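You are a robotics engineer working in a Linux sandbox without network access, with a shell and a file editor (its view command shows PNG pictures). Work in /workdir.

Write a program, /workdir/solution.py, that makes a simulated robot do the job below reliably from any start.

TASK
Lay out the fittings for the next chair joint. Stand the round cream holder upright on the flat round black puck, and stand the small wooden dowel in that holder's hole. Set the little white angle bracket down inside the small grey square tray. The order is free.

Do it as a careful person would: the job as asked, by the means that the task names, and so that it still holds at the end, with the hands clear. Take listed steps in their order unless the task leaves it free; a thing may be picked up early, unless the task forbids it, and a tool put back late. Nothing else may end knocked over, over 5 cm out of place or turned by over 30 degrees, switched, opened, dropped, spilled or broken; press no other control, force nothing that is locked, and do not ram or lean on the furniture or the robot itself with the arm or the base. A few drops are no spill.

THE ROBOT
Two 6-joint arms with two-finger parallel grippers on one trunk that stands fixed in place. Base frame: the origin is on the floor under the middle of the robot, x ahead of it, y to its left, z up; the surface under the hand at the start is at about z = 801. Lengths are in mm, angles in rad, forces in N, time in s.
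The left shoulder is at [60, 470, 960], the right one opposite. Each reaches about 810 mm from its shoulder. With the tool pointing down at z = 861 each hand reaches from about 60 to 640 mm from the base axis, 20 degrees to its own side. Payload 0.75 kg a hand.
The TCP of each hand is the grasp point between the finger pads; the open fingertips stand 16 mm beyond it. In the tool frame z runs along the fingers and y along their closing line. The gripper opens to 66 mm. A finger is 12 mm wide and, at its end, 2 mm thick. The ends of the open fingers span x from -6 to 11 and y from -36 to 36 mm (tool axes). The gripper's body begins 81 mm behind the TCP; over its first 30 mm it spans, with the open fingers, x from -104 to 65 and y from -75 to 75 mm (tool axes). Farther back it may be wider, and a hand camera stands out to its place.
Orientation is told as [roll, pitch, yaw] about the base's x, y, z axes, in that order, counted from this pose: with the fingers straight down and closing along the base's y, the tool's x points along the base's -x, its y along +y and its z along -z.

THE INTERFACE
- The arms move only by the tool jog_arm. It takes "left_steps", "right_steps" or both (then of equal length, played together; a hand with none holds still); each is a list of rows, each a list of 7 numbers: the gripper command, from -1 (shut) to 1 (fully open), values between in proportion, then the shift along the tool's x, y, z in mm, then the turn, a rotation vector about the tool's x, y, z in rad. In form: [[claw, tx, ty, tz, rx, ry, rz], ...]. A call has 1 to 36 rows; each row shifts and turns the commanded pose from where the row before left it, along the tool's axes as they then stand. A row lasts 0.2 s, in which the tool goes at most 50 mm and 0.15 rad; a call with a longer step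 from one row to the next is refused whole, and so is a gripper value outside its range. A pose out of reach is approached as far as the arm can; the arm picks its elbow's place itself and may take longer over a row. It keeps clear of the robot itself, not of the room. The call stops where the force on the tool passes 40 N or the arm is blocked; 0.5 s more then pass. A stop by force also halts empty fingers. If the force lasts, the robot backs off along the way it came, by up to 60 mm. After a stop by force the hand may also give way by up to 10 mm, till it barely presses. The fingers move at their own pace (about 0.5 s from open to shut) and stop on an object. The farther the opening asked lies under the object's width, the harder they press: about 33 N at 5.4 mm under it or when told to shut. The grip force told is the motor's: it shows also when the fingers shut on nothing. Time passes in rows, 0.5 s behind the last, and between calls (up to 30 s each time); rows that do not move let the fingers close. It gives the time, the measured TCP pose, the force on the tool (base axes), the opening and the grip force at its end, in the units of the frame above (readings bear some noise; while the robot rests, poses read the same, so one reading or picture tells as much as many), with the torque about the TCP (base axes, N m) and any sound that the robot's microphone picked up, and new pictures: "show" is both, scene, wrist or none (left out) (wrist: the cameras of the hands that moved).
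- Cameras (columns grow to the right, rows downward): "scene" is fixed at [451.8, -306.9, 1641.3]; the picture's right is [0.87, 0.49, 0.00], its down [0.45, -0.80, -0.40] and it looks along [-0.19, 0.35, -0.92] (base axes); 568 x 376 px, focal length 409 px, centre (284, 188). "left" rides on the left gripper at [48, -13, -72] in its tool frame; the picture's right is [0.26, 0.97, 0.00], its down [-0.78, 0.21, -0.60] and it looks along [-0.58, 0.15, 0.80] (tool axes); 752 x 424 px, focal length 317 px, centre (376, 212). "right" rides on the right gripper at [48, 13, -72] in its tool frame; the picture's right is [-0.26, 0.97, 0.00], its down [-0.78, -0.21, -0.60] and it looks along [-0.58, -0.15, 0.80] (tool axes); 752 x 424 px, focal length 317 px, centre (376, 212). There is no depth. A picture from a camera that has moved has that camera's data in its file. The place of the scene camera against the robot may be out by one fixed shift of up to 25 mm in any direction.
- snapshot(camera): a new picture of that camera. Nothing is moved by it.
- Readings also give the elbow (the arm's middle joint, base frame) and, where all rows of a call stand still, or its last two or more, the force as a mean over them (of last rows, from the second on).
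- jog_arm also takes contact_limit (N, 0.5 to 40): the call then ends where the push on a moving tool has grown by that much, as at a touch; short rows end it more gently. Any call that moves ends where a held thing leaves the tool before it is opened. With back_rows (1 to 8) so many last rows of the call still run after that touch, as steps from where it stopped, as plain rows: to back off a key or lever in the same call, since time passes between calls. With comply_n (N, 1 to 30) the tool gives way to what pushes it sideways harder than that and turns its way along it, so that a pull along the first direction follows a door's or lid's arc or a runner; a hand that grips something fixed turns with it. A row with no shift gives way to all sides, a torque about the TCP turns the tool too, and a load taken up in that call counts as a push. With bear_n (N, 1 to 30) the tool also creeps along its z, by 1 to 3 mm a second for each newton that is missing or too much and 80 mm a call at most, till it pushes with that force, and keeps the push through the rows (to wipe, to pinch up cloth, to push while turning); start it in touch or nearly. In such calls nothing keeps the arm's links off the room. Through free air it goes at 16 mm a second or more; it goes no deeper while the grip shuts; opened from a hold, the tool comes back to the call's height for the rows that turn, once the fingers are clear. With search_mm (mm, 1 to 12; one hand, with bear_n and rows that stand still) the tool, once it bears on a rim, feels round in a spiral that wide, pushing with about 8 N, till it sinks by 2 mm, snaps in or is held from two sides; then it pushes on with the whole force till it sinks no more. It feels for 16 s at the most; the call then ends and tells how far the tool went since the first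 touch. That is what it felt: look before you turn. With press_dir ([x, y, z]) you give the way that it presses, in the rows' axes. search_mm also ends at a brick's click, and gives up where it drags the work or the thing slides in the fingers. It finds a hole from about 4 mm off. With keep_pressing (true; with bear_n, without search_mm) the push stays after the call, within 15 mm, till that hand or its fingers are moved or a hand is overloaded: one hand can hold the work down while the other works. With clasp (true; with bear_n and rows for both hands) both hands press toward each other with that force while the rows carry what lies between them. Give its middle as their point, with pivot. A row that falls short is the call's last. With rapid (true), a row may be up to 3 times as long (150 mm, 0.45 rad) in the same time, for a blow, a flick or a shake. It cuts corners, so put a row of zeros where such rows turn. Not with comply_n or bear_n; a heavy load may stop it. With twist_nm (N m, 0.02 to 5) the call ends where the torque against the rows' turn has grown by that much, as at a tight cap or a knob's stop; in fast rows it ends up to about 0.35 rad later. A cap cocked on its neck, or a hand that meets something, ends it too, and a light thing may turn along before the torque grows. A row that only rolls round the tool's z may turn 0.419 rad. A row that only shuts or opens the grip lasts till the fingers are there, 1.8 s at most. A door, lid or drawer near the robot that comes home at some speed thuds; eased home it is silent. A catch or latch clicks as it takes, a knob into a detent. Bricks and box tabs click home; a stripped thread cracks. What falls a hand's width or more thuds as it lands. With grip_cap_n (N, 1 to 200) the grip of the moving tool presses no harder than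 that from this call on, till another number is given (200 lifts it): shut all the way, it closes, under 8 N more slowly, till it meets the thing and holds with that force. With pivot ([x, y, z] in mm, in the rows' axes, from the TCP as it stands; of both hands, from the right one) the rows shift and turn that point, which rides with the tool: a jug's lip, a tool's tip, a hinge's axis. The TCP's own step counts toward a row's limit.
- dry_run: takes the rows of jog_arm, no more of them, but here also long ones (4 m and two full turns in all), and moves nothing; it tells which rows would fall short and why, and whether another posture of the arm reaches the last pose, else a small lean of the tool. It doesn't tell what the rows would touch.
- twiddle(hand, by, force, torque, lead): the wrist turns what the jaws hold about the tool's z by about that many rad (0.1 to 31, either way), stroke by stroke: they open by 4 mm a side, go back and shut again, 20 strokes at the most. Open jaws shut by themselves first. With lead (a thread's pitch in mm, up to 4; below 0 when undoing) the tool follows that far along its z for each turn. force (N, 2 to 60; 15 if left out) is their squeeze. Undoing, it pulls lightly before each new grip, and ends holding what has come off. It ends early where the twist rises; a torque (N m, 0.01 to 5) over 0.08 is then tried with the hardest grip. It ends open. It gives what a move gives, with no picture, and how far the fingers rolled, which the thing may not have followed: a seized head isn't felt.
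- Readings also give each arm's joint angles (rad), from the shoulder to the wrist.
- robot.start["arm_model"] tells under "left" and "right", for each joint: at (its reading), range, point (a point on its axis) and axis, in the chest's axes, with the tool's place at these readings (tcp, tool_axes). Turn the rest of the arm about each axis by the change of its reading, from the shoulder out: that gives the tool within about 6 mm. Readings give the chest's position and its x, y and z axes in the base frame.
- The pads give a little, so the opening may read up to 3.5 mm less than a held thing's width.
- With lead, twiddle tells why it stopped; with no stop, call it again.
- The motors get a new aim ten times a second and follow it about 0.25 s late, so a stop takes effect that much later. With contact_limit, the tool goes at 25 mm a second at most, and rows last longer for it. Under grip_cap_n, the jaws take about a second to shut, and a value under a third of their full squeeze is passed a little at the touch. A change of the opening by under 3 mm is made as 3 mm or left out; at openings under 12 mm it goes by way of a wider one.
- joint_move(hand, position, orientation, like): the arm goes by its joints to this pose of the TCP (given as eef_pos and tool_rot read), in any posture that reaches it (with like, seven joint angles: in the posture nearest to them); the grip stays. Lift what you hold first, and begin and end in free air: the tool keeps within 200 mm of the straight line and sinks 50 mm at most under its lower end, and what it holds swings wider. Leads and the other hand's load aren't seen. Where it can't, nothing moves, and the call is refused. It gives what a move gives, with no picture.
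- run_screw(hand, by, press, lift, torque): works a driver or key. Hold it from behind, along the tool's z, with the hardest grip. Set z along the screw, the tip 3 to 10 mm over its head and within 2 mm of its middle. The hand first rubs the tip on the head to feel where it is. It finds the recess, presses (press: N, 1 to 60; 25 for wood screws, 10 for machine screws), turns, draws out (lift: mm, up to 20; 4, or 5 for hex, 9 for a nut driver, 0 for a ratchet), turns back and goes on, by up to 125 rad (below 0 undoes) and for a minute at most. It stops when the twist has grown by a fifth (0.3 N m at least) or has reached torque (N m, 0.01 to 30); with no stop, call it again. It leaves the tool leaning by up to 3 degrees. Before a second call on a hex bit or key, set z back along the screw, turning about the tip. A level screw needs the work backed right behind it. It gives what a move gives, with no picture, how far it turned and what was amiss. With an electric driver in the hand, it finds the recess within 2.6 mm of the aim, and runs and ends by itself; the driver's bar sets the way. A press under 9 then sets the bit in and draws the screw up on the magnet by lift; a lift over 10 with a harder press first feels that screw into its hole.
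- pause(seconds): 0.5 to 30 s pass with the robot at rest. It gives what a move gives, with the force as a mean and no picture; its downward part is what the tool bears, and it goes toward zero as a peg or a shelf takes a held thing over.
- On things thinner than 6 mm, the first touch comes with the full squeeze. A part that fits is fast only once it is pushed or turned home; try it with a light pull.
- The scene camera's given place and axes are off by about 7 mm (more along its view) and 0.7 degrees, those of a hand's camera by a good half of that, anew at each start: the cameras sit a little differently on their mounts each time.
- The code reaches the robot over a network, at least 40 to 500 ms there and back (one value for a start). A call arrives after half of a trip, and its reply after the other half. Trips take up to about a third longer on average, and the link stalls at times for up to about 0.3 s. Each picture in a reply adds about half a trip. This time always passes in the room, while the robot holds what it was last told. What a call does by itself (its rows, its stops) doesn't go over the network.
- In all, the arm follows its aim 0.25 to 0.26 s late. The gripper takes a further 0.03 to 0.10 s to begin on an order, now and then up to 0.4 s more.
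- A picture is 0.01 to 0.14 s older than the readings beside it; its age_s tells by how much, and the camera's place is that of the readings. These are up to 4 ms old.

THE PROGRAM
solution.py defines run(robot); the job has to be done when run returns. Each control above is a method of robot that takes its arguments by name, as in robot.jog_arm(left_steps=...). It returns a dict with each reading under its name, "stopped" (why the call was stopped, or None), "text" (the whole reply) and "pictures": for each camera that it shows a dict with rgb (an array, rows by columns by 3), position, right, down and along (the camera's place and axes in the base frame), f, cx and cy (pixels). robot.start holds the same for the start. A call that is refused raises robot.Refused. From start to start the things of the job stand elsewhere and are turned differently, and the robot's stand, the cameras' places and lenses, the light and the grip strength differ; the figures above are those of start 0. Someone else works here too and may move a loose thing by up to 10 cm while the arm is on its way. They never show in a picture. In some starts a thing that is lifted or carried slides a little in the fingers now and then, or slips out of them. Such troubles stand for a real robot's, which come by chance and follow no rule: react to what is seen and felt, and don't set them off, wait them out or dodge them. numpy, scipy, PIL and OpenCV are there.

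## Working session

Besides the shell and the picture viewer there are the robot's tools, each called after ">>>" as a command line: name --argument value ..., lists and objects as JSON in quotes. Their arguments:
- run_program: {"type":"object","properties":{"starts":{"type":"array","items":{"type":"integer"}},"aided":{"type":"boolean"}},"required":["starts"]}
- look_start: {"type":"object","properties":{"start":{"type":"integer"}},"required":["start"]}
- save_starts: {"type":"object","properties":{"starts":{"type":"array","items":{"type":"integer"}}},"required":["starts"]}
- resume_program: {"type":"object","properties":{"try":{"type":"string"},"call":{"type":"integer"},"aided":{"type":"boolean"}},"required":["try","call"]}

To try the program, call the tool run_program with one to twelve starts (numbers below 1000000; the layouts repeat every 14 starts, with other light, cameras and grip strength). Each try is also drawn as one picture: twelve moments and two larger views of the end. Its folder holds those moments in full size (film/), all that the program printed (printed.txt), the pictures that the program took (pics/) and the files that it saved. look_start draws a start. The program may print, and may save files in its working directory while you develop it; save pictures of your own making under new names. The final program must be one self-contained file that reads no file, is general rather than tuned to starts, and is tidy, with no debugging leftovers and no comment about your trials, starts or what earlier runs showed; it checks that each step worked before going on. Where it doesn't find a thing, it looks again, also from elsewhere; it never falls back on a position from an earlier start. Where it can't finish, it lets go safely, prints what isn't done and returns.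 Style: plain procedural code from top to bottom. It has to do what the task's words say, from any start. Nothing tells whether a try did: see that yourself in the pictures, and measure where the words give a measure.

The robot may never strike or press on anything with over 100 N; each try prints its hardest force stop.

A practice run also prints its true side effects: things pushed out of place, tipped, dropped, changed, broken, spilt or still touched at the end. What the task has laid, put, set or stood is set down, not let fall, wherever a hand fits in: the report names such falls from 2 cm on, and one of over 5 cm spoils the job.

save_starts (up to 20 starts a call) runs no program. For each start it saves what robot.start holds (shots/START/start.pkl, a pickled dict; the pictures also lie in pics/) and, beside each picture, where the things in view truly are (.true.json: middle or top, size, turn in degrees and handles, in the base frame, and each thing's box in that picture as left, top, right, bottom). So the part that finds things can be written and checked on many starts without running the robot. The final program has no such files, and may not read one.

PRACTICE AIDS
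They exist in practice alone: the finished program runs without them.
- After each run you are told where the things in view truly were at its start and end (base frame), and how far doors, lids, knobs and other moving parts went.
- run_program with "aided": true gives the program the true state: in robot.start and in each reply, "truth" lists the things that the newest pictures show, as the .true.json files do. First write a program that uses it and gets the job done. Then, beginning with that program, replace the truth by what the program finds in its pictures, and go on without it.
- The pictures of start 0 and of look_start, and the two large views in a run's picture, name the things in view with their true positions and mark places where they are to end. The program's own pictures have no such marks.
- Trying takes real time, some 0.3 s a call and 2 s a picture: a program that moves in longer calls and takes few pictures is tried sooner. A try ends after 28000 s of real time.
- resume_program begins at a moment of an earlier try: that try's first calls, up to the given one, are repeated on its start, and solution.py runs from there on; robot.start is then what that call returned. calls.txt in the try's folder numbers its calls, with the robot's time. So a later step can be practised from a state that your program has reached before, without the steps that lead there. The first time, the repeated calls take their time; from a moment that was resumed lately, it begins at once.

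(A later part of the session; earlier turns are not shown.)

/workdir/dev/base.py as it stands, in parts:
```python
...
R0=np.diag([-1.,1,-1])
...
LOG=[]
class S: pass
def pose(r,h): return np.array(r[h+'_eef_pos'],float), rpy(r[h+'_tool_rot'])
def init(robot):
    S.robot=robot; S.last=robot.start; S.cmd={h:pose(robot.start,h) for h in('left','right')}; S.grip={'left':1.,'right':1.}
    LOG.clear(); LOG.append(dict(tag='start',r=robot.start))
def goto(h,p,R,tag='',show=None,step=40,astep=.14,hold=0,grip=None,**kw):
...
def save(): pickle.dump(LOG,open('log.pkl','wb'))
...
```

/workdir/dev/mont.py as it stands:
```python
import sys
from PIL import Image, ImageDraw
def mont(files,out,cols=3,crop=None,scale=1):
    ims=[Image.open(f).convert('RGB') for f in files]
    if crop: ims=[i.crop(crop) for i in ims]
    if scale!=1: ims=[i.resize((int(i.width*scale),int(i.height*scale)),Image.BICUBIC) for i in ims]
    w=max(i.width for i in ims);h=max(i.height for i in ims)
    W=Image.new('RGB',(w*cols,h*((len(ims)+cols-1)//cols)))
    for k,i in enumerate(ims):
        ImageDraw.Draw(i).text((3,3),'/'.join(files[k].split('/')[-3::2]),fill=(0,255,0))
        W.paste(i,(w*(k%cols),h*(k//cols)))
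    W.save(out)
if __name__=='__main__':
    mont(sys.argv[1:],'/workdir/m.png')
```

View /workdir/m.png

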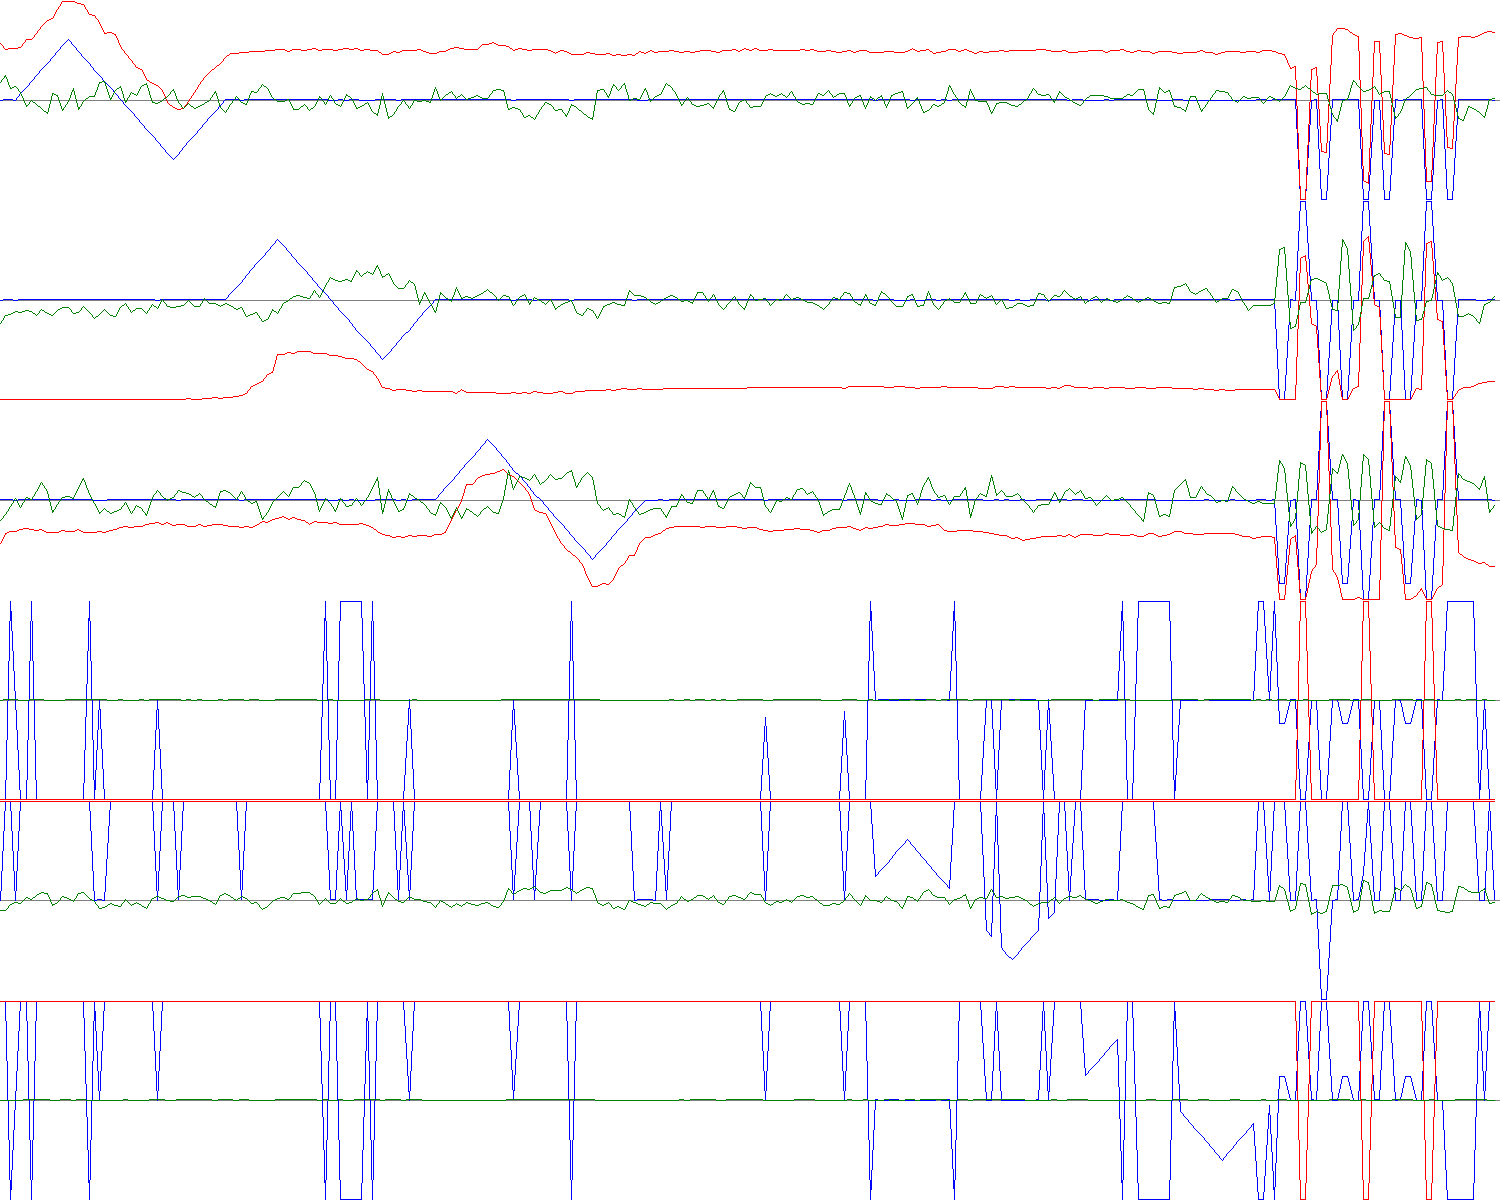

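```bash
cd /workdir/dev; python3 -c "
import pickle,numpy as np
np.set_printoptions(linewidth=200,suppress=True)
L=pickle.load(open('../runs/004_start0/log.pkl','rb'))
print(L[2]['r']['text'][:700])
D=np.load('D.npy')
for j,a in enumerate([4,44,84]):
    print('joint',j)
    print('c',((D[a-1:a+41,j]-D[3,j])*1000).round(0).astype(int).tolist())
    for k in range(3): print('m%d'%k,((D[a-1:a+41,6+k]-D[a-1,6+k])*1000).round(0).astype(int).tolist())
    print('t',(D[a-1:a+41,12+j]).round(1).tolist())
"; tail -42 ../runs/004_start0/printed.txt | head -16
```

```text
clock: 4.3
left_eef_pos: [411.0, 62.3, 938.6]
left_tool_rot: [-0.056, -0.906, -0.744]
left_contact_force: [-1.9, -2.9, 4.4]
left_ft_torque: [0.35, 0.09, 0.27]
left_grip_width: 65.9
left_finger_force: 0.0
left_joint angles: [0.878, 0.264, 0.0, 1.92, -0.773, 0.073, 0.853]
left_elbow: [147.0, 366.2, 1234.2]
left hand out of reach, approached as far as the arm can: row 10 (row 10: the arm can't take that pose from this posture; short by 14.0 mm and 0.087 rad)
right_eef_pos: [304.6, -299.1, 1047.1]
right_tool_rot: [-0.007, 0.014, -0.004]
right_contact_force: [9.4, 7.6, 4.9]
right_ft_torque: [-0.29, 0.25, -0.06]
right_grip_width: 65.9
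right_finger_force: 0.1
right_joint angles: [0.607, -0.19, 0.0,
joint 0
c [0, 3, 6, 9, 12, 15, 18, 21, 24, 27, 30, 27, 24, 21, 18, 15, 12, 9, 6, 3, 0, -3, -6, -9, -12, -15, -18, -21, -24, -27, -30, -27, -24, -21, -18, -15, -12, -9, -6, -3, 0, 0]
m0 [0, 0, 5, 5, 8, 11, 14, 15, 20, 23, 24, 24, 23, 22, 17, 17, 13, 8, 8, 7, 1, -2, -6, -9, -11, -16, -17, -18, -21, -27, -29, -30, -30, -26, -22, -18, -14, -12, -9, -8, -4, -2]
m1 [0, 0, 0, 0, 2, 2, 3, 3, 4, 3, 3, 3, 3, 4, 5, 5, 5, 5, 5, 5, 5, 5, 5, 6, 6, 5, 6, 6, 6, 6, 6, 6, 6, 7, 6, 6, 7, 7, 7, 7, 7, 7]
m2 [0, 1, 2, 1, 1, 1, 0, 0, 0, 0, 0, 0, 1, 0, 0, 0, 0, 0, 1, 1, 2, 2, 2, 3, 3, 4, 4, 5, 4, 4, 3, 3, 4, 3, 3, 4, 3, 3, 4, 4, 3, 3]
t [1.4, 0.7, -0.7, -0.1, -0.4, -0.9, -1.3, 0.7, 0.4, -1.0, -0.1, 1.1, -1.0, -0.2, 0.3, 0.3, 1.7, 1.9, 0.1, 1.0, 1.3, -0.3, 0.8, 0.4, 1.3, 1.6, -0.2, -0.3, -0.1, 0.3, 1.0, -0.3, -0.9, -0.4, -0.8, -0.6, -0.4, -0.1, 0.9, -0.8, -1.3, -0.5]
joint 1
c [0, 3, 6, 9, 12, 15, 18, 21, 24, 27, 30, 27, 24, 21, 18, 15, 12, 9, 6, 3, 0, -3, -6, -9, -12, -15, -18, -21, -24, -27, -30, -27, -24, -21, -18, -15, -12, -9, -6, -3, 0, 0]
m0 [0, 2, 2, 2, 2, 3, 3, 3, 3, 3, 4, 4, 3, 4, 4, 3, 4, 4, 3, 4, 4, 3, 4, 4, 4, 4, 3, 4, 3, 3, 1, 1, 3, 2, 3, 3, 3, 4, 3, 2, 2, 3]
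m1 [0, 0, 0, 1, 2, 5, 7, 8, 11, 12, 21, 21, 22, 22, 23, 23, 23, 22, 22, 22, 21, 21, 21, 19, 20, 19, 17, 14, 13, 10, 5, 4, 4, 4, 4, 3, 3, 3, 3, 3, 3, 3]
m2 [0, 0, -1, -1, -1, -1, 0, 2, 2, 3, 3, 5, 3, 4, 3, 3, 1, 2, 1, 1, 1, 2, 1, 1, 0, 1, 1, 0, -1, -3, -5, -5, -6, -5, -6, -5, -5, -5, -5, -6, -5, -4]
t [-0.3, -0.5, -0.9, -0.8, -1.6, -1.4, -1.3, -2.1, -1.9, -0.9, -1.3, -0.4, -0.0, 0.3, 0.5, 0.3, 0.1, 0.9, 0.3, 1.4, 2.2, 2.0, 1.8, 2.1, 1.8, 3.0, 2.3, 2.8, 2.6, 3.5, 2.2, 2.6, 1.7, 1.2, 1.1, 1.9, 1.5, -0.5, 0.7, -0.3, -1.2, 0.8]
joint 2
c [0, 3, 6, 9, 12, 15, 18, 21, 24, 27, 30, 27, 24, 21, 18, 15, 12, 9, 6, 3, 0, -3, -6, -9, -12, -15, -18, -21, -24, -27, -30, -27, -24, -21, -18, -15, -12, -9, -6, -3, 0, 0]
m0 [0, 1, 1, 2, 3, 2, 2, 2, 2, 4, 5, 5, 4, 4, 3, 2, 2, 2, 2, 2, 2, 2, 2, 0, 1, 1, -1, -1, -1, 0, 0, 0, 0, 0, -1, -1, -1, -1, -1, 1, 0, 1]
m1 [0, 0, 0, 0, -1, 1, -1, 0, 0, -1, -1, -1, -1, -1, -1, 0, -1, -1, -1, 0, -1, -1, -1, 0, 0, -1, -1, 0, 0, 0, 1, 1, 1, 1, 1, 1, 1, 1, 1, 1, 1, 1]
m2 [0, 0, 1, 8, 12, 17, 25, 25, 28, 29, 30, 30, 31, 33, 30, 29, 26, 23, 20, 13, 11, 11, 6, 1, -4, -7, -9, -12, -15, -21, -26, -26, -25, -25, -23, -17, -14, -11, -10, -4, -1, -1]
t [-1.5, -0.2, -0.7, -1.9, -0.8, -1.8, -0.8, -1.3, -1.6, -1.0, -0.6, -1.3, -1.4, 0.2, 2.9, 1.1, 2.4, 2.2, 1.9, 2.6, 1.6, 2.0, 2.6, 2.0, 2.2, 2.7, 3.0, 1.2, 2.3, 2.7, 2.2, -0.3, -1.1, -0.8, -1.5, -1.4, -1.8, 0.0, -0.8, -1.5, -1.3, -0.9]
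mv40       l t=249.7 cmd [420.  60. 960.] err [-9.4  3.8 -6.8] rerr [3.3 4.6 2.6] F [0.0, 0.4, -9.5] w 65.9 0.1 
pause      l t=251.5 cmd [420.  60. 960.] err [-8.9  3.8 -5.1] rerr [3.1 4.7 2.8] F [1.6, -2.9, -9.9] w 65.9 0.0 
mv40       l t=252.6 cmd [420.  60. 920.] err [-6.8  5.2 18.4] rerr [1.1 3.6 3. ] F [-0.9, -3.1, 5.2] w 65.9 0.0 
pause      l t=254.4 cmd [420.  60. 920.] err [-6.9  5.2 16.6] rerr [1.3 3.3 2.8] F [-1.8, -1.1, 4.9] w 65.9 0.0 
mv40       l t=255.6 cmd [460.  60. 920.] err [-9.2  7.8  9.8] rerr [2.2 2.9 2.2] F [-11.5, 9.1, 1.2] w 65.9 0.1 
pause      l t=257.4 cmd [460.  60. 920.] err [-8.4  7.8  9.9] rerr [1.6 3.6 2.9] F [-11.0, 7.7, 1.1] w 65.9 0.1 
mv40       l t=259.0 cmd [420.  60. 920.] err [-5.1  3.6 -2.2] rerr [2.8 5.  3.1] F [10.0, -14.1, -5.1] w 65.9 0.0 
pause      l t=260.8 cmd [420.  60. 920.] err [-6.   3.8 -2.4] rerr [3.  4.8 2.8] F [9.2, -12.0, -5.2] w 65.9 0.0 
mv40       l t=262.0 cmd [420. 100. 920.] err [-9.2 -7.3 -0.3] rerr [2.8 4.3 3. ] F [10.2, -12.9, -5.0] w 65.9 0.1 
pause      l t=263.8 cmd [420. 100. 920.] err [-8.9 -6.8 -0.3] rerr [2.8 4.2 3.1] F [9.0, -11.5, -4.4] w 65.9 0.2 
mv40       l t=265.1 cmd [420.  60. 920.] err [-9.8 -2.  12.7] rerr [1.3 4.1 3. ] F [-6.8, 12.1, 2.4] w 65.9 0.0 
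pause      l t=266.9 cmd [420.  60. 920.] err [-9.3 -3.2 12.8] rerr [1.5 3.6 2.9] F [-4.9, 12.0, 2.5] w 65.9 0.1 
mv10       l t=268.5 cmd [420.  60. 960.] err [-9.3 -3.3 -8.4] rerr [3.2 4.9 3. ] F [0.2, 0.0, -11.2] w 65.9 0.1 
pause      l t=270.3 cmd [420.  60. 960.] err [-9.1 -3.8 -7.1] rerr [3.1 4.9 2.9] F [0.4, -0.6, -9.5] w 65.9 0.0 
mv10       l t=271.9 cmd [420.  60. 920.] err [-7.  -4.1 20.4] rerr [1.  3.4 3. ] F [-1.9, -3.2, 5.5] w 65.9 0.0 
pause      l t=273.6 cmd [420.  60. 920.] err [-7.2 -3.8 19.4] rerr [1.3 3.3 2.8] F [-1.5, -2.0, 4.5] w 65.9 0.0 
```

```bash
cd /workdir
cat > dev/arm.py <<'EOF'
def Rz(a): c,s=np.cos(a),np.sin(a); return np.array([[c,-s,0],[s,c,0],[0,0,1.]])
def Ry(a): c,s=np.cos(a),np.sin(a); return np.array([[c,0,s],[0,1.,0],[-s,0,c]])
SG={'left':-1,'right':1}
def tilt(yaw,phi): return Rz(yaw)@Ry(np.pi-phi)
def aik(h,p,R):
    s=SG[h]; w=np.array(p)-200*R[:,2]-[60,-470*s,960]
    r=np.hypot(*w[:2]); d=np.linalg.norm(w); U,F=305.9,300.
    if d>U+F-1: return []
    hd=np.arctan2(w[1],w[0]); up=np.arctan2(r,w[2])-np.arccos((U*U+d*d-F*F)/(2*U*d)); fo=np.arctan2(r,w[2])+np.arccos((F*F+d*d-U*U)/(2*F*d))
    W=(Rz(hd)@Ry(fo)).T@R; out=[]
    for k in (1,-1):
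        b=k*np.arccos(np.clip(W[2,2],-1,1)); a=np.arctan2(k*W[1,2],k*W[0,2]); c=np.arctan2(k*W[2,1],-k*W[2,0])
        out.append(np.array([s*hd,up-.197,0,fo-up+.197,s*a,b,s*c]))
    return out
def jmove(h,p,R,tag='jm',k=None):
    sols=aik(h,p,R); cur=np.array(S.last[h+'_joint angles'])
    q=min(sols,key=lambda q:np.abs(q-cur).sum()) if k is None else sols[k]
    t0=S.last['clock']
    r=S.robot.joint_move(hand=h,position=[float(x) for x in p],orientation=[float(x) for x in Rot.from_matrix(R@R0).as_euler('xyz')],like=[float(x) for x in q])
    S.last=r; S.cmd[h]=(np.array(p,float),R); pm,Rm=pose(r,h)
    print(f"{tag:10s} {h[0]} dt={r['clock']-t0:.1f} cmd",np.round(p,1),'err',(pm-p).round(1),'rerr',np.degrees(Rot.from_matrix(Rm@R.T).as_rotvec()).round(1),'q',q.round(2),r[h+'_joint angles'],r['stopped'] or '')
    LOG.append(dict(tag=tag,r=r,h=h,cmd=S.cmd[h])); return r
def head(h,p): return np.arctan2(p[1]+470*SG[h],p[0]-60)
EOF
cat dev/base.py dev/arm.py > solution.py; cat >> solution.py <<'EOF'
def run(robot):
    init(robot); T={t['name']:np.array(t.get('centre',t.get('top'))) for t in robot.start['truth']}
    d=np.radians
    H=T['dowel holder 1']; 
    def side(h,P,yaw,phi,back,z,tag):
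        R=tilt(yaw,phi); p=np.r_[P[:2]-back*np.array([np.cos(yaw),np.sin(yaw)]),z]
        jmove(h,p+[0,0,70],R); goto(h,p,R,tag,step=12,show='wrist'); return p,R
    jmove('right',[250,-330,1050],tilt(0,0))
    h='left'
    for g in [1,.5,0,-.33,-.75,-1,1]:
        goto(h,*S.cmd[h],'fing',grip=g,hold=2,show='wrist')
    p,R=side(h,H,head(h,H)+d(40),d(55),10,870,'holder')
    # observer
    y=head('right',H); Rr=tilt(y,d(35)); pr=np.r_[H[:2]-190*np.array([np.cos(y),np.sin(y)]),900]
    jmove('right',pr+[0,0,70],Rr); goto('right',pr,Rr,'obs',step=12,show='both')
    goto('right',pr+[0,0,30],tilt(y,d(60)),'obs',step=12,show='wrist')
    goto('right',pr+[0,0,100],Rr,'obs',step=12)
    jmove('right',[250,-330,1050],tilt(0,0))
    goto(h,p+[0,0,-25],R,'holder',step=5,show='wrist')
    goto(h,p+[0,0,100],R,'up',step=20)
    D=T['wooden dowel']; R=tilt(np.pi-.001,d(-30))
    jmove(h,[D[0],D[1],950],R); goto(h,[D[0],D[1],880],R,'dowel',step=12,show='both'); goto(h,[D[0],D[1],835],R,'dowel',step=6,show='wrist')
    goto(h,[D[0],D[1],950],R,'up',step=20)
    jmove(h,[250,330,1050],tilt(0,0))
    h='right'
    for g in [1,.5,0,-.33,-.75,-1,1]:
        goto(h,*S.cmd[h],'fing',grip=g,hold=2,show='wrist')
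    for n,z,back in [('locating puck',850,20),('seat bracket',855,20),('bracket tray',850,20)]:
        P=T[n]; p,R=side(h,P,head(h,P)-(0 if n[0]=='l' else d(40)),d(40),back,z,n[:9]); goto(h,p+[0,0,100],R,'up',step=20)
    save()
EOF
```

```text
(no output)
```

>>> run_program --starts '[8]' --aided true

```text
start 8: the program ran to its end; ended at 65 s after 38 calls; force stops 0; side effects: none; picture: runs/005_start8/film.png
truly, at the start (base frame, mm): dowel holder 1 middle [421.0, 15.0, 819.0], turned -4.0 degrees; locating puck middle [588.0, -57.0, 808.0], turned 24.0 degrees; wooden dowel middle [380.0, 150.0, 805.0], turned -90.0 degrees; hole of dowel holder 1 top [421.0, 15.0, 815.0], turned -4.0 degrees; seat bracket middle [347.0, -75.0, 812.0], turned -44.0 degrees; bracket nest top [439.0, -231.0, 806.0], turned 140.0 degrees; bracket tray middle [439.0, -231.0, 809.0], turned 140.0 degrees
truly, at the end (base frame, mm): dowel holder 1 middle [421.0, 15.0, 819.0], turned -4.0 degrees; locating puck middle [588.0, -57.0, 808.0], turned 24.0 degrees; wooden dowel middle [380.0, 150.0, 805.0], turned -90.0 degrees; hole of dowel holder 1 top [421.0, 15.0, 815.0], turned -4.0 degrees; seat bracket middle [347.0, -75.0, 812.0], turned -44.0 degrees; bracket nest top [439.0, -231.0, 806.0], turned 140.0 degrees; bracket tray middle [439.0, -231.0, 809.0], turned 140.0 degrees; long spacer block middle [520.0, -536.0, 825.0], turned -90.0 degrees; taped riser block middle [552.0, 562.0, 881.0], turned -90.0 degrees
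d [380. 150. 835.] err [-0.6 -0.4 -0.3] rerr [0.1 0.2 0. ] F [1.1, -3.1, 5.9] w 66.0 0.1 
up         l t=36.8 cmd [380. 150. 950.] err [ -3.3   2.9 -22. ] rerr [ 2.2  1.7 -0.1] F [-1.4, 0.1, -8.5] w 66.0 0.0 
jm         l dt=2.6 cmd [ 250  330 1050] err [ 2.2 -2.2 -5.1] rerr [ 0.7  0.7 -0.4] q [ 0.64 -0.41  0.    2.01 -0.    1.54  0.64] [0.639, -0.382, 0.0, 2.007, -0.002, 1.536, 0.632] 
fing       r t=40.5 cmd [ 250. -330. 1050.] err [ 0.2  0.4 -6.5] rerr [-1.   1.1  0.1] F [4.2, 2.6, -2.7] w 66.0 0.1 
fing       r t=42.0 cmd [ 250. -330. 1050.] err [ 0.2  0.4 -6.3] rerr [-0.8  1.2  0. ] F [5.6, 2.9, -3.4] w 50.1 0.0 
fing       r t=43.4 cmd [ 250. -330. 1050.] err [ 0.2  0.3 -6.2] rerr [-0.8  1.2  0. ] F [5.6, 3.1, 1.9] w 33.0 0.2 
fing       r t=44.8 cmd [ 250. -330. 1050.] err [-0.1  0.5 -6.4] rerr [-0.8  1.1  0. ] F [5.5, 4.3, 1.3] w 22.0 0.0 
fing       r t=46.2 cmd [ 250. -330. 1050.] err [-0.1  0.5 -6.4] rerr [-0.8  1.1  0.1] F [6.1, 3.2, 0.8] w 8.1 0.0 
fing       r t=47.4 cmd [ 250. -330. 1050.] err [-0.1  0.5 -6.3] rerr [-0.8  1.1  0.1] F [6.6, 2.4, 0.2] w 0.0 25.5 
fing       r t=49.8 cmd [ 250. -330. 1050.] err [-0.1  0.5 -6.2] rerr [-0.8  1.   0.1] F [-2.0, -0.1, -2.4] w 66.0 0.0 
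jm         r dt=2.1 cmd [572.2 -69.3 920. ] err [ -3.6  -3.9 -11.1] rerr [-0.9  1.4 -0.1] q [ 0.66  0.67  0.    1.18 -0.    0.59 -0.  ] [0.661, 0.681, 0.0, 1.194, 0.003, 0.599, -0.003] 
locating   r t=53.7 cmd [572.2 -69.3 850. ] err [-0.5 -1.2 -3.3] rerr [-0.4  0.4 -0.1] F [4.6, 2.7, 5.3] w 66.0 0.1 
up         r t=55.3 cmd [572.2 -69.3 950. ] err [ -2.7  -3.4 -39.9] rerr [-2.3  2.8 -0.2] F [-2.3, -1.6, -8.9] w 66.0 0.0 
jm         r dt=1.9 cmd [327.6 -79.8 925. ] err [  0.   -0.2 -18.1] rerr [-1.8  1.2 -0.1] q [ 1.19  0.25  0.    1.88 -0.86  0.76  1.51] [1.189, 0.29, 0.0, 1.871, -0.843, 0.757, 1.501] 
seat brac  r t=59.0 cmd [327.6 -79.8 855. ] err [ 0.2 -0.5 -0.7] rerr [-0.1  0.3 -0.2] F [0.0, 2.2, 5.5] w 66.0 0.0 
up         r t=60.5 cmd [327.6 -79.8 955. ] err [ -2.1  -3.9 -24.1] rerr [-2.5  1.3  0. ] F [-0.2, -0.7, -10.3] w 66.0 0.1 
jm         r dt=1.4 cmd [ 419.2 -228.3  920. ] err [ -1.9   0.5 -14.8] rerr [-1.6  1.4  0. ] q [ 0.84  0.15  0.    2.04 -0.91  0.74  1.61] [0.845, 0.188, 0.0, 2.037, -0.906, 0.744, 1.602] 
bracket t  r t=63.7 cmd [ 419.2 -228.3  850. ] err [-0.4  0.4 -0.5] rerr [ 0.   0.  -0.1] F [1.8, 3.3, 5.8] w 66.0 0.0 
up         r t=65.3 cmd [ 419.2 -228.3  950. ] err [ -3.8  -3.  -20.2] rerr [-1.9  1.7  0.3] F [-1.7, -0.8, -9.4] w 66.0 0.0
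```

```bash
cd /workdir; d=$(ls -d runs/*_start8 | tail -1); echo $d; grep -v fing $d/printed.txt | cut -c1-230; ls $d/pics/*.png | xargs -n1 basename | tr '\n' ' '
```

```text
runs/005_start8
jm         r dt=1.5 cmd [ 250 -330 1050] err [ 1.5  2.4 -4.7] rerr [-0.6  1.  -0.1] q [ 0.64 -0.41  0.    2.01 -0.    1.54  0.64] [0.639, -0.382, 0.0, 2.005, 0.002, 1.539, 0.639] 
jm         l dt=2.2 cmd [411.2  17.  940. ] err [ 1.  2. -3.] rerr [0.5 0.4 0.7] q [ 1.14  0.5   0.    1.56 -1.17  0.8   1.69] [1.141, 0.506, 0.0, 1.552, -1.155, 0.812, 1.679] 
holder     l t=15.3 cmd [411.2  17.  870. ] err [ 1.   2.5 -2.9] rerr [0.3 0.3 0.5] F [0.8, -3.0, 5.8] w 66.0 0.1 
jm         r dt=2.0 cmd [ 307.6 -137.4  970. ] err [ 0.3 -1.3  0.4] rerr [-0.3  0.2 -0.2] q [ 0.93 -0.1   0.    2.12  0.    0.51 -0.  ] [0.929, -0.099, 0.0, 2.117, 0.0, 0.52, -0.002] 
obs        r t=19.1 cmd [ 307.6 -137.4  900. ] err [ 0.7 -0.5  0.4] rerr [-0.3  0.1 -0.1] F [2.8, 1.7, 7.2] w 66.0 0.0 
obs        r t=20.5 cmd [ 307.6 -137.4  930. ] err [  0.   -0.5 -12.7] rerr [-1.7  1.2  0.1] F [9.3, 10.0, -6.1] w 66.0 0.1 
obs        r t=22.3 cmd [ 307.6 -137.4 1000. ] err [ -1.2  -2.5 -14.5] rerr [-1.3  1.1 -0.4] F [-2.2, -4.9, -7.5] w 66.0 0.1 
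jm         r dt=1.8 cmd [ 250 -330 1050] err [ -0.9   0.3 -10.5] rerr [-1.3  1.6  0.3] q [ 0.64 -0.41  0.    2.01 -0.    1.54  0.64] [0.639, -0.38, 0.0, 2.023, -0.002, 1.536, 0.634] 
holder     l t=25.7 cmd [411.2  17.  845. ] err [-0.1  2.7 -5. ] rerr [0.6 0.5 0.3] F [-2.4, 4.3, 4.9] w 66.0 0.0 
up         l t=27.7 cmd [411.2  17.  970. ] err [ -1.6   3.  -31.7] rerr [2.9 1.6 0. ] F [0.0, 1.0, -8.8] w 66.0 0.0 
jm         l dt=3.3 cmd [380. 150. 950.] err [ -1.1  -1.4 -17.4] rerr [ 1.7  1.3 -0. ] q [ 0.97  0.18  0.    1.8  -0.55  0.92 -1.89] [0.972, 0.225, 0.0, 1.798, -0.546, 0.915, -1.885] 
dowel      l t=32.7 cmd [380. 150. 880.] err [-1.1  0.1 -0.5] rerr [0.1 0.3 0.1] F [0.9, -2.6, 6.4] w 66.0 0.1 
dowel      l t=35.0 cmd [380. 150. 835.] err [-0.6 -0.4 -0.3] rerr [0.1 0.2 0. ] F [1.1, -3.1, 5.9] w 66.0 0.1 
up         l t=36.8 cmd [380. 150. 950.] err [ -3.3   2.9 -22. ] rerr [ 2.2  1.7 -0.1] F [-1.4, 0.1, -8.5] w 66.0 0.0 
jm         l dt=2.6 cmd [ 250  330 1050] err [ 2.2 -2.2 -5.1] rerr [ 0.7  0.7 -0.4] q [ 0.64 -0.41  0.    2.01 -0.    1.54  0.64] [0.639, -0.382, 0.0, 2.007, -0.002, 1.536, 0.632] 
jm         r dt=2.1 cmd [572.2 -69.3 920. ] err [ -3.6  -3.9 -11.1] rerr [-0.9  1.4 -0.1] q [ 0.66  0.67  0.    1.18 -0.    0.59 -0.  ] [0.661, 0.681, 0.0, 1.194, 0.003, 0.599, -0.003] 
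locating   r t=53.7 cmd [572.2 -69.3 850. ] err [-0.5 -1.2 -3.3] rerr [-0.4  0.4 -0.1] F [4.6, 2.7, 5.3] w 66.0 0.1 
up         r t=55.3 cmd [572.2 -69.3 950. ] err [ -2.7  -3.4 -39.9] rerr [-2.3  2.8 -0.2] F [-2.3, -1.6, -8.9] w 66.0 0.0 
jm         r dt=1.9 cmd [327.6 -79.8 925. ] err [  0.   -0.2 -18.1] rerr [-1.8  1.2 -0.1] q [ 1.19  0.25  0.    1.88 -0.86  0.76  1.51] [1.189, 0.29, 0.0, 1.871, -0.843, 0.757, 1.501] 
seat brac  r t=59.0 cmd [327.6 -79.8 855. ] err [ 0.2 -0.5 -0.7] rerr [-0.1  0.3 -0.2] F [0.0, 2.2, 5.5] w 66.0 0.0 
up         r t=60.5 cmd [327.6 -79.8 955. ] err [ -2.1  -3.9 -24.1] rerr [-2.5  1.3  0. ] F [-0.2, -0.7, -10.3] w 66.0 0.1 
jm         r dt=1.4 cmd [ 419.2 -228.3  920. ] err [ -1.9   0.5 -14.8] rerr [-1.6  1.4  0. ] q [ 0.84  0.15  0.    2.04 -0.91  0.74  1.61] [0.845, 0.188, 0.0, 2.037, -0.906, 0.744, 1.602] 
bracket t  r t=63.7 cmd [ 419.2 -228.3  850. ] err [-0.4  0.4 -0.5] rerr [ 0.   0.  -0.1] F [1.8, 3.3, 5.8] w 66.0 0.0 
up         r t=65.3 cmd [ 419.2 -228.3  950. ] err [ -3.8  -3.  -20.2] rerr [-1.9  1.7  0.3] F [-1.7, -0.8, -9.4] w 66.0 0.0 
000_left.png 000_right.png 000_scene.png 002_left.png 003_left.png 004_left.png 006_left.png 007_left.png 008_left.png 009_left.png 012_left.png 015_right.png 015_scene.png 016_right.png 020_left.png 024_left.png 024_scene.png 025_left.png 029_right.png 030_right.png 031_right.png 032_right.png 034_right.png 035_right.png 036_right.png 039_right.png 043_right.png 047_right.png 
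```

```bash
cd /workdir/runs/005_start8/pics; python3 /workdir/dev/mont.py 012_left.png 020_left.png 015_right.png 016_right.png 015_scene.png 024_scene.png 025_left.png 039_right.png 043_right.png 047_right.png 006_left.png 007_left.png
```

```text
(no output)
```

View /workdir/m.png

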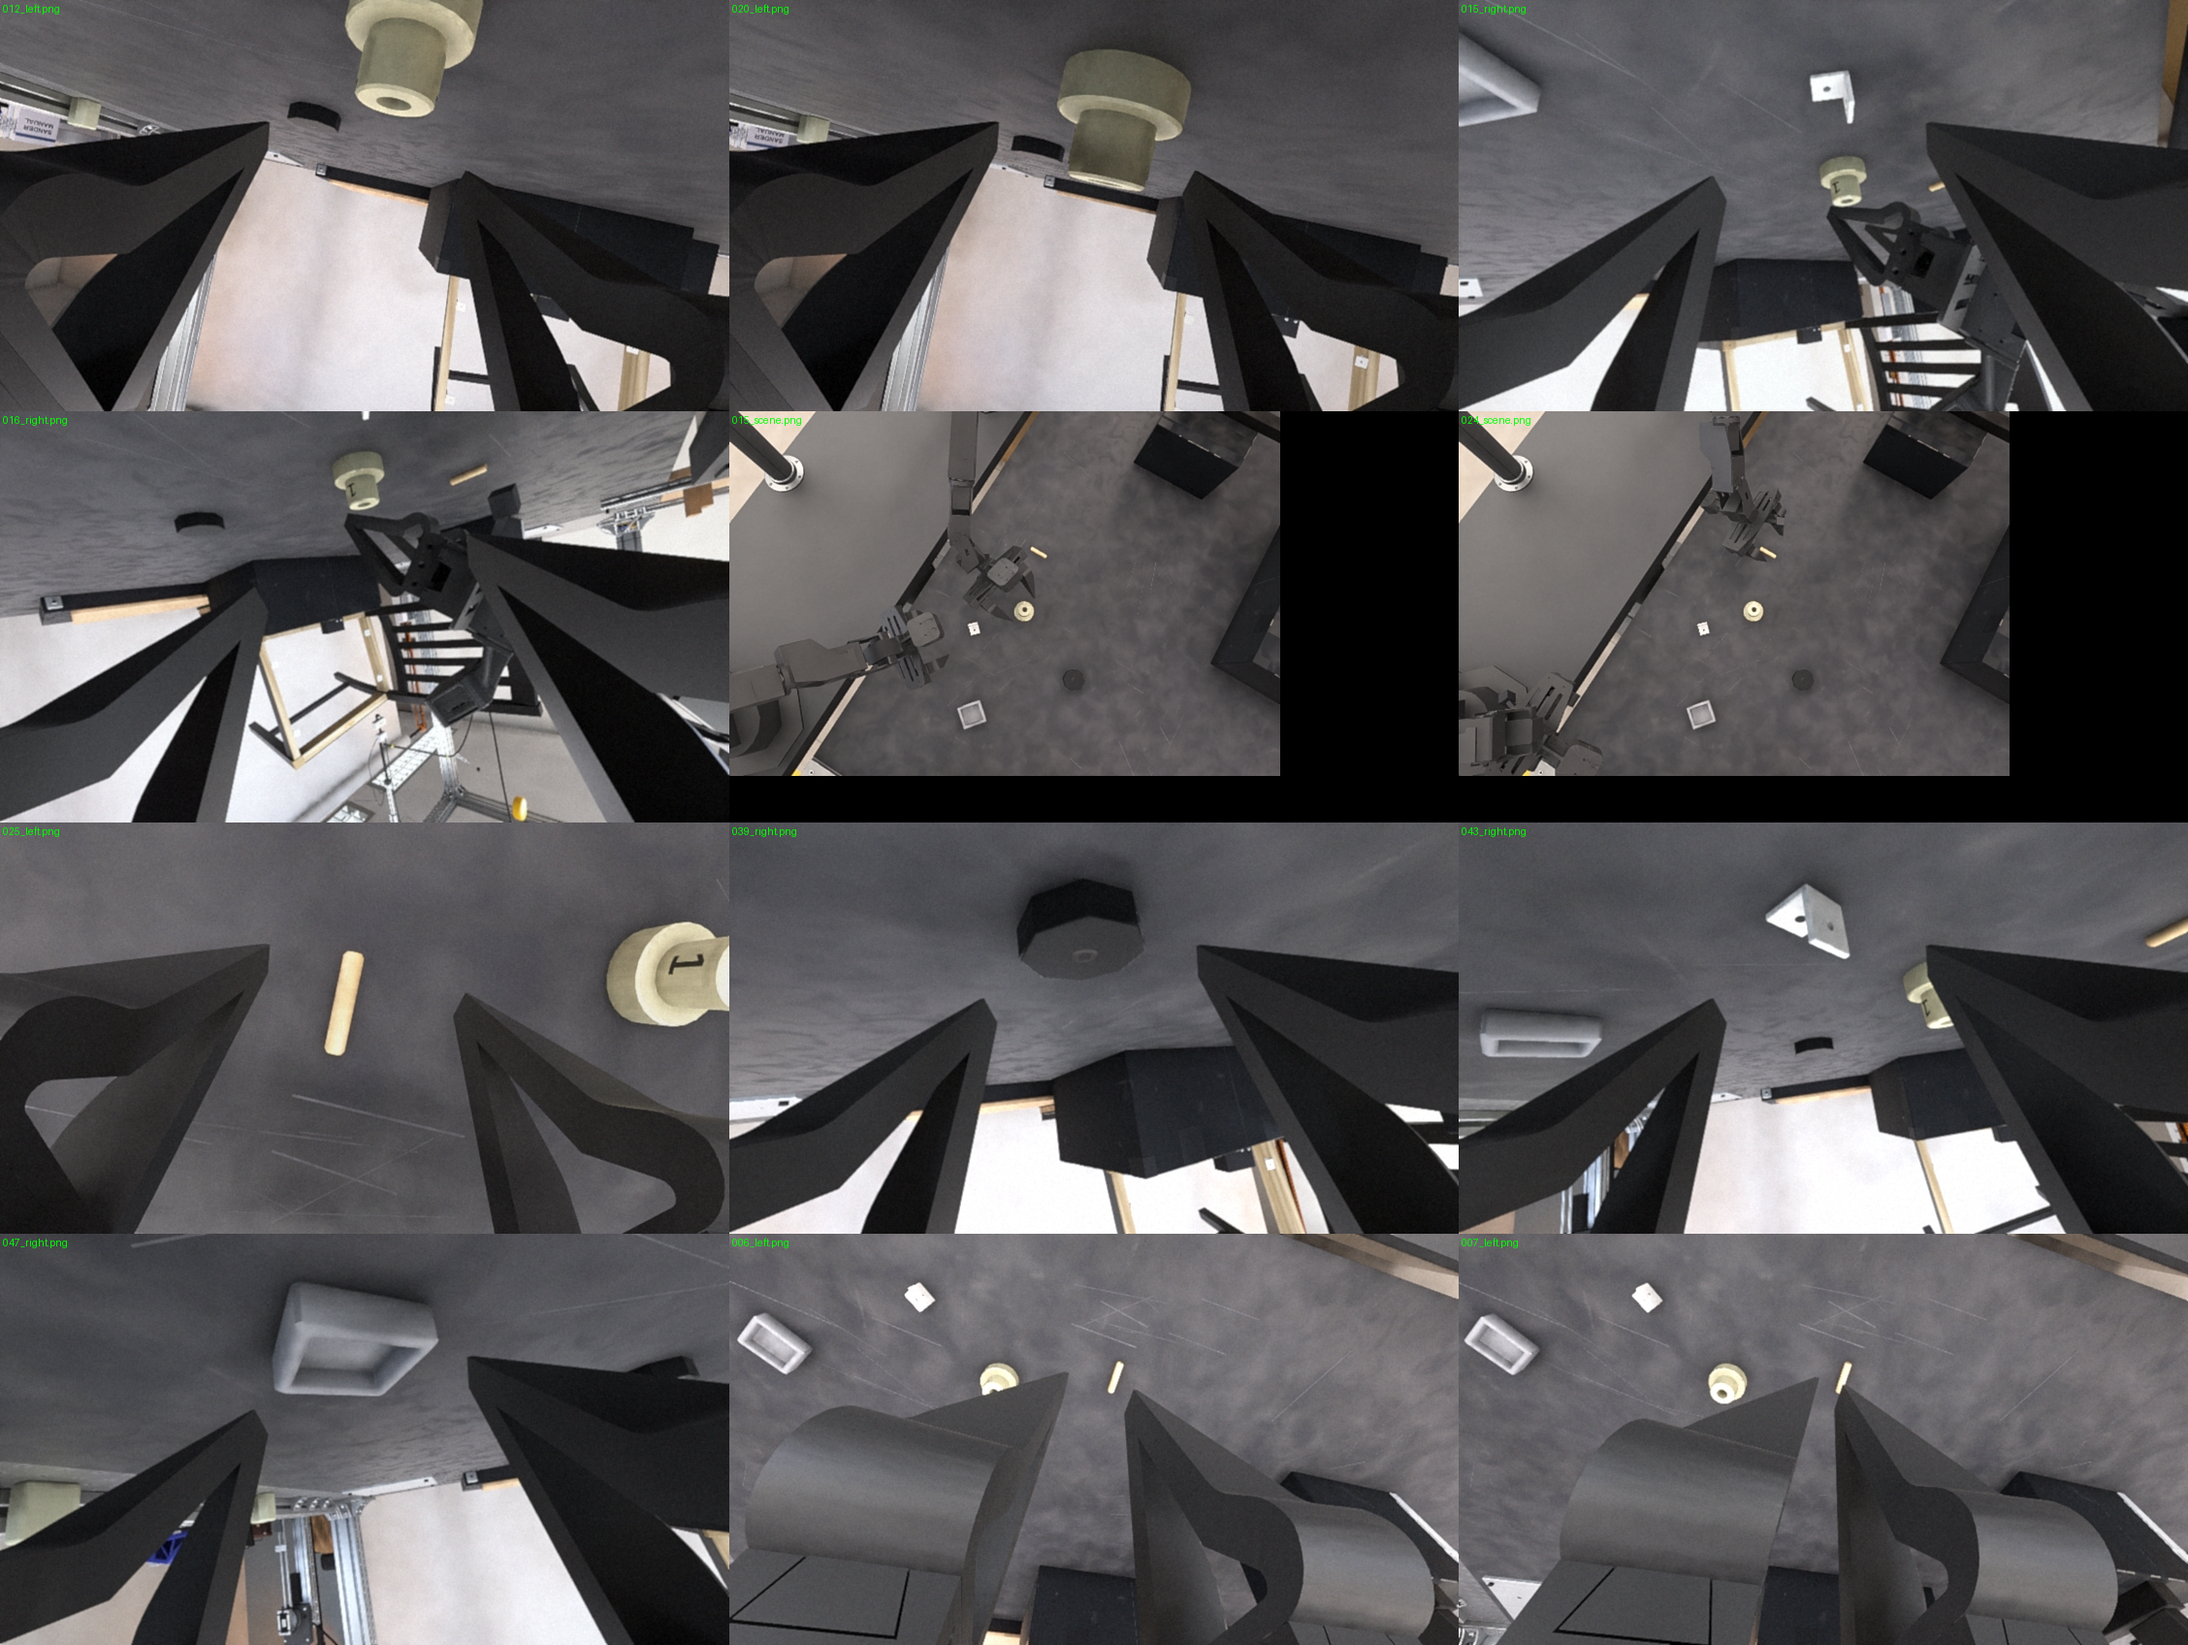

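```bash
cd /workdir; cat > dev/z1.py <<'EOF'
import numpy as np,cv2
from PIL import Image
rows=[]
for f,c in [('runs/005_start8/pics/020_left.png',(405,120)),('runs/005_start8/pics/016_right.png',(370,80)),('runs/002_start0/pics/008_left.png',(382,100)),('runs/005_start8/pics/025_left.png',(320,185)),('runs/005_start8/pics/039_right.png',(362,110)),('runs/002_start0/pics/063_right.png',(317,100))]:
    a=np.array(Image.open(f).convert('RGB'))[c[1]-80:c[1]+80,c[0]-80:c[0]+80]
    b=a.astype(float); ch=(b[...,0]+b[...,1])/2-b[...,2]; rg=b[...,0]-b[...,1]
    g=lambda x:np.repeat(np.clip(x,0,255).astype(np.uint8)[...,None],3,2)
    rows.append(np.vstack([a,g(ch*3+40),g(rg*4+100)]))
Image.fromarray(cv2.resize(np.hstack(rows),None,fx=2,fy=2,interpolation=cv2.INTER_NEAREST)).save('m.png')
EOF
python3 dev/z1.py
```

```text
(no output)
```

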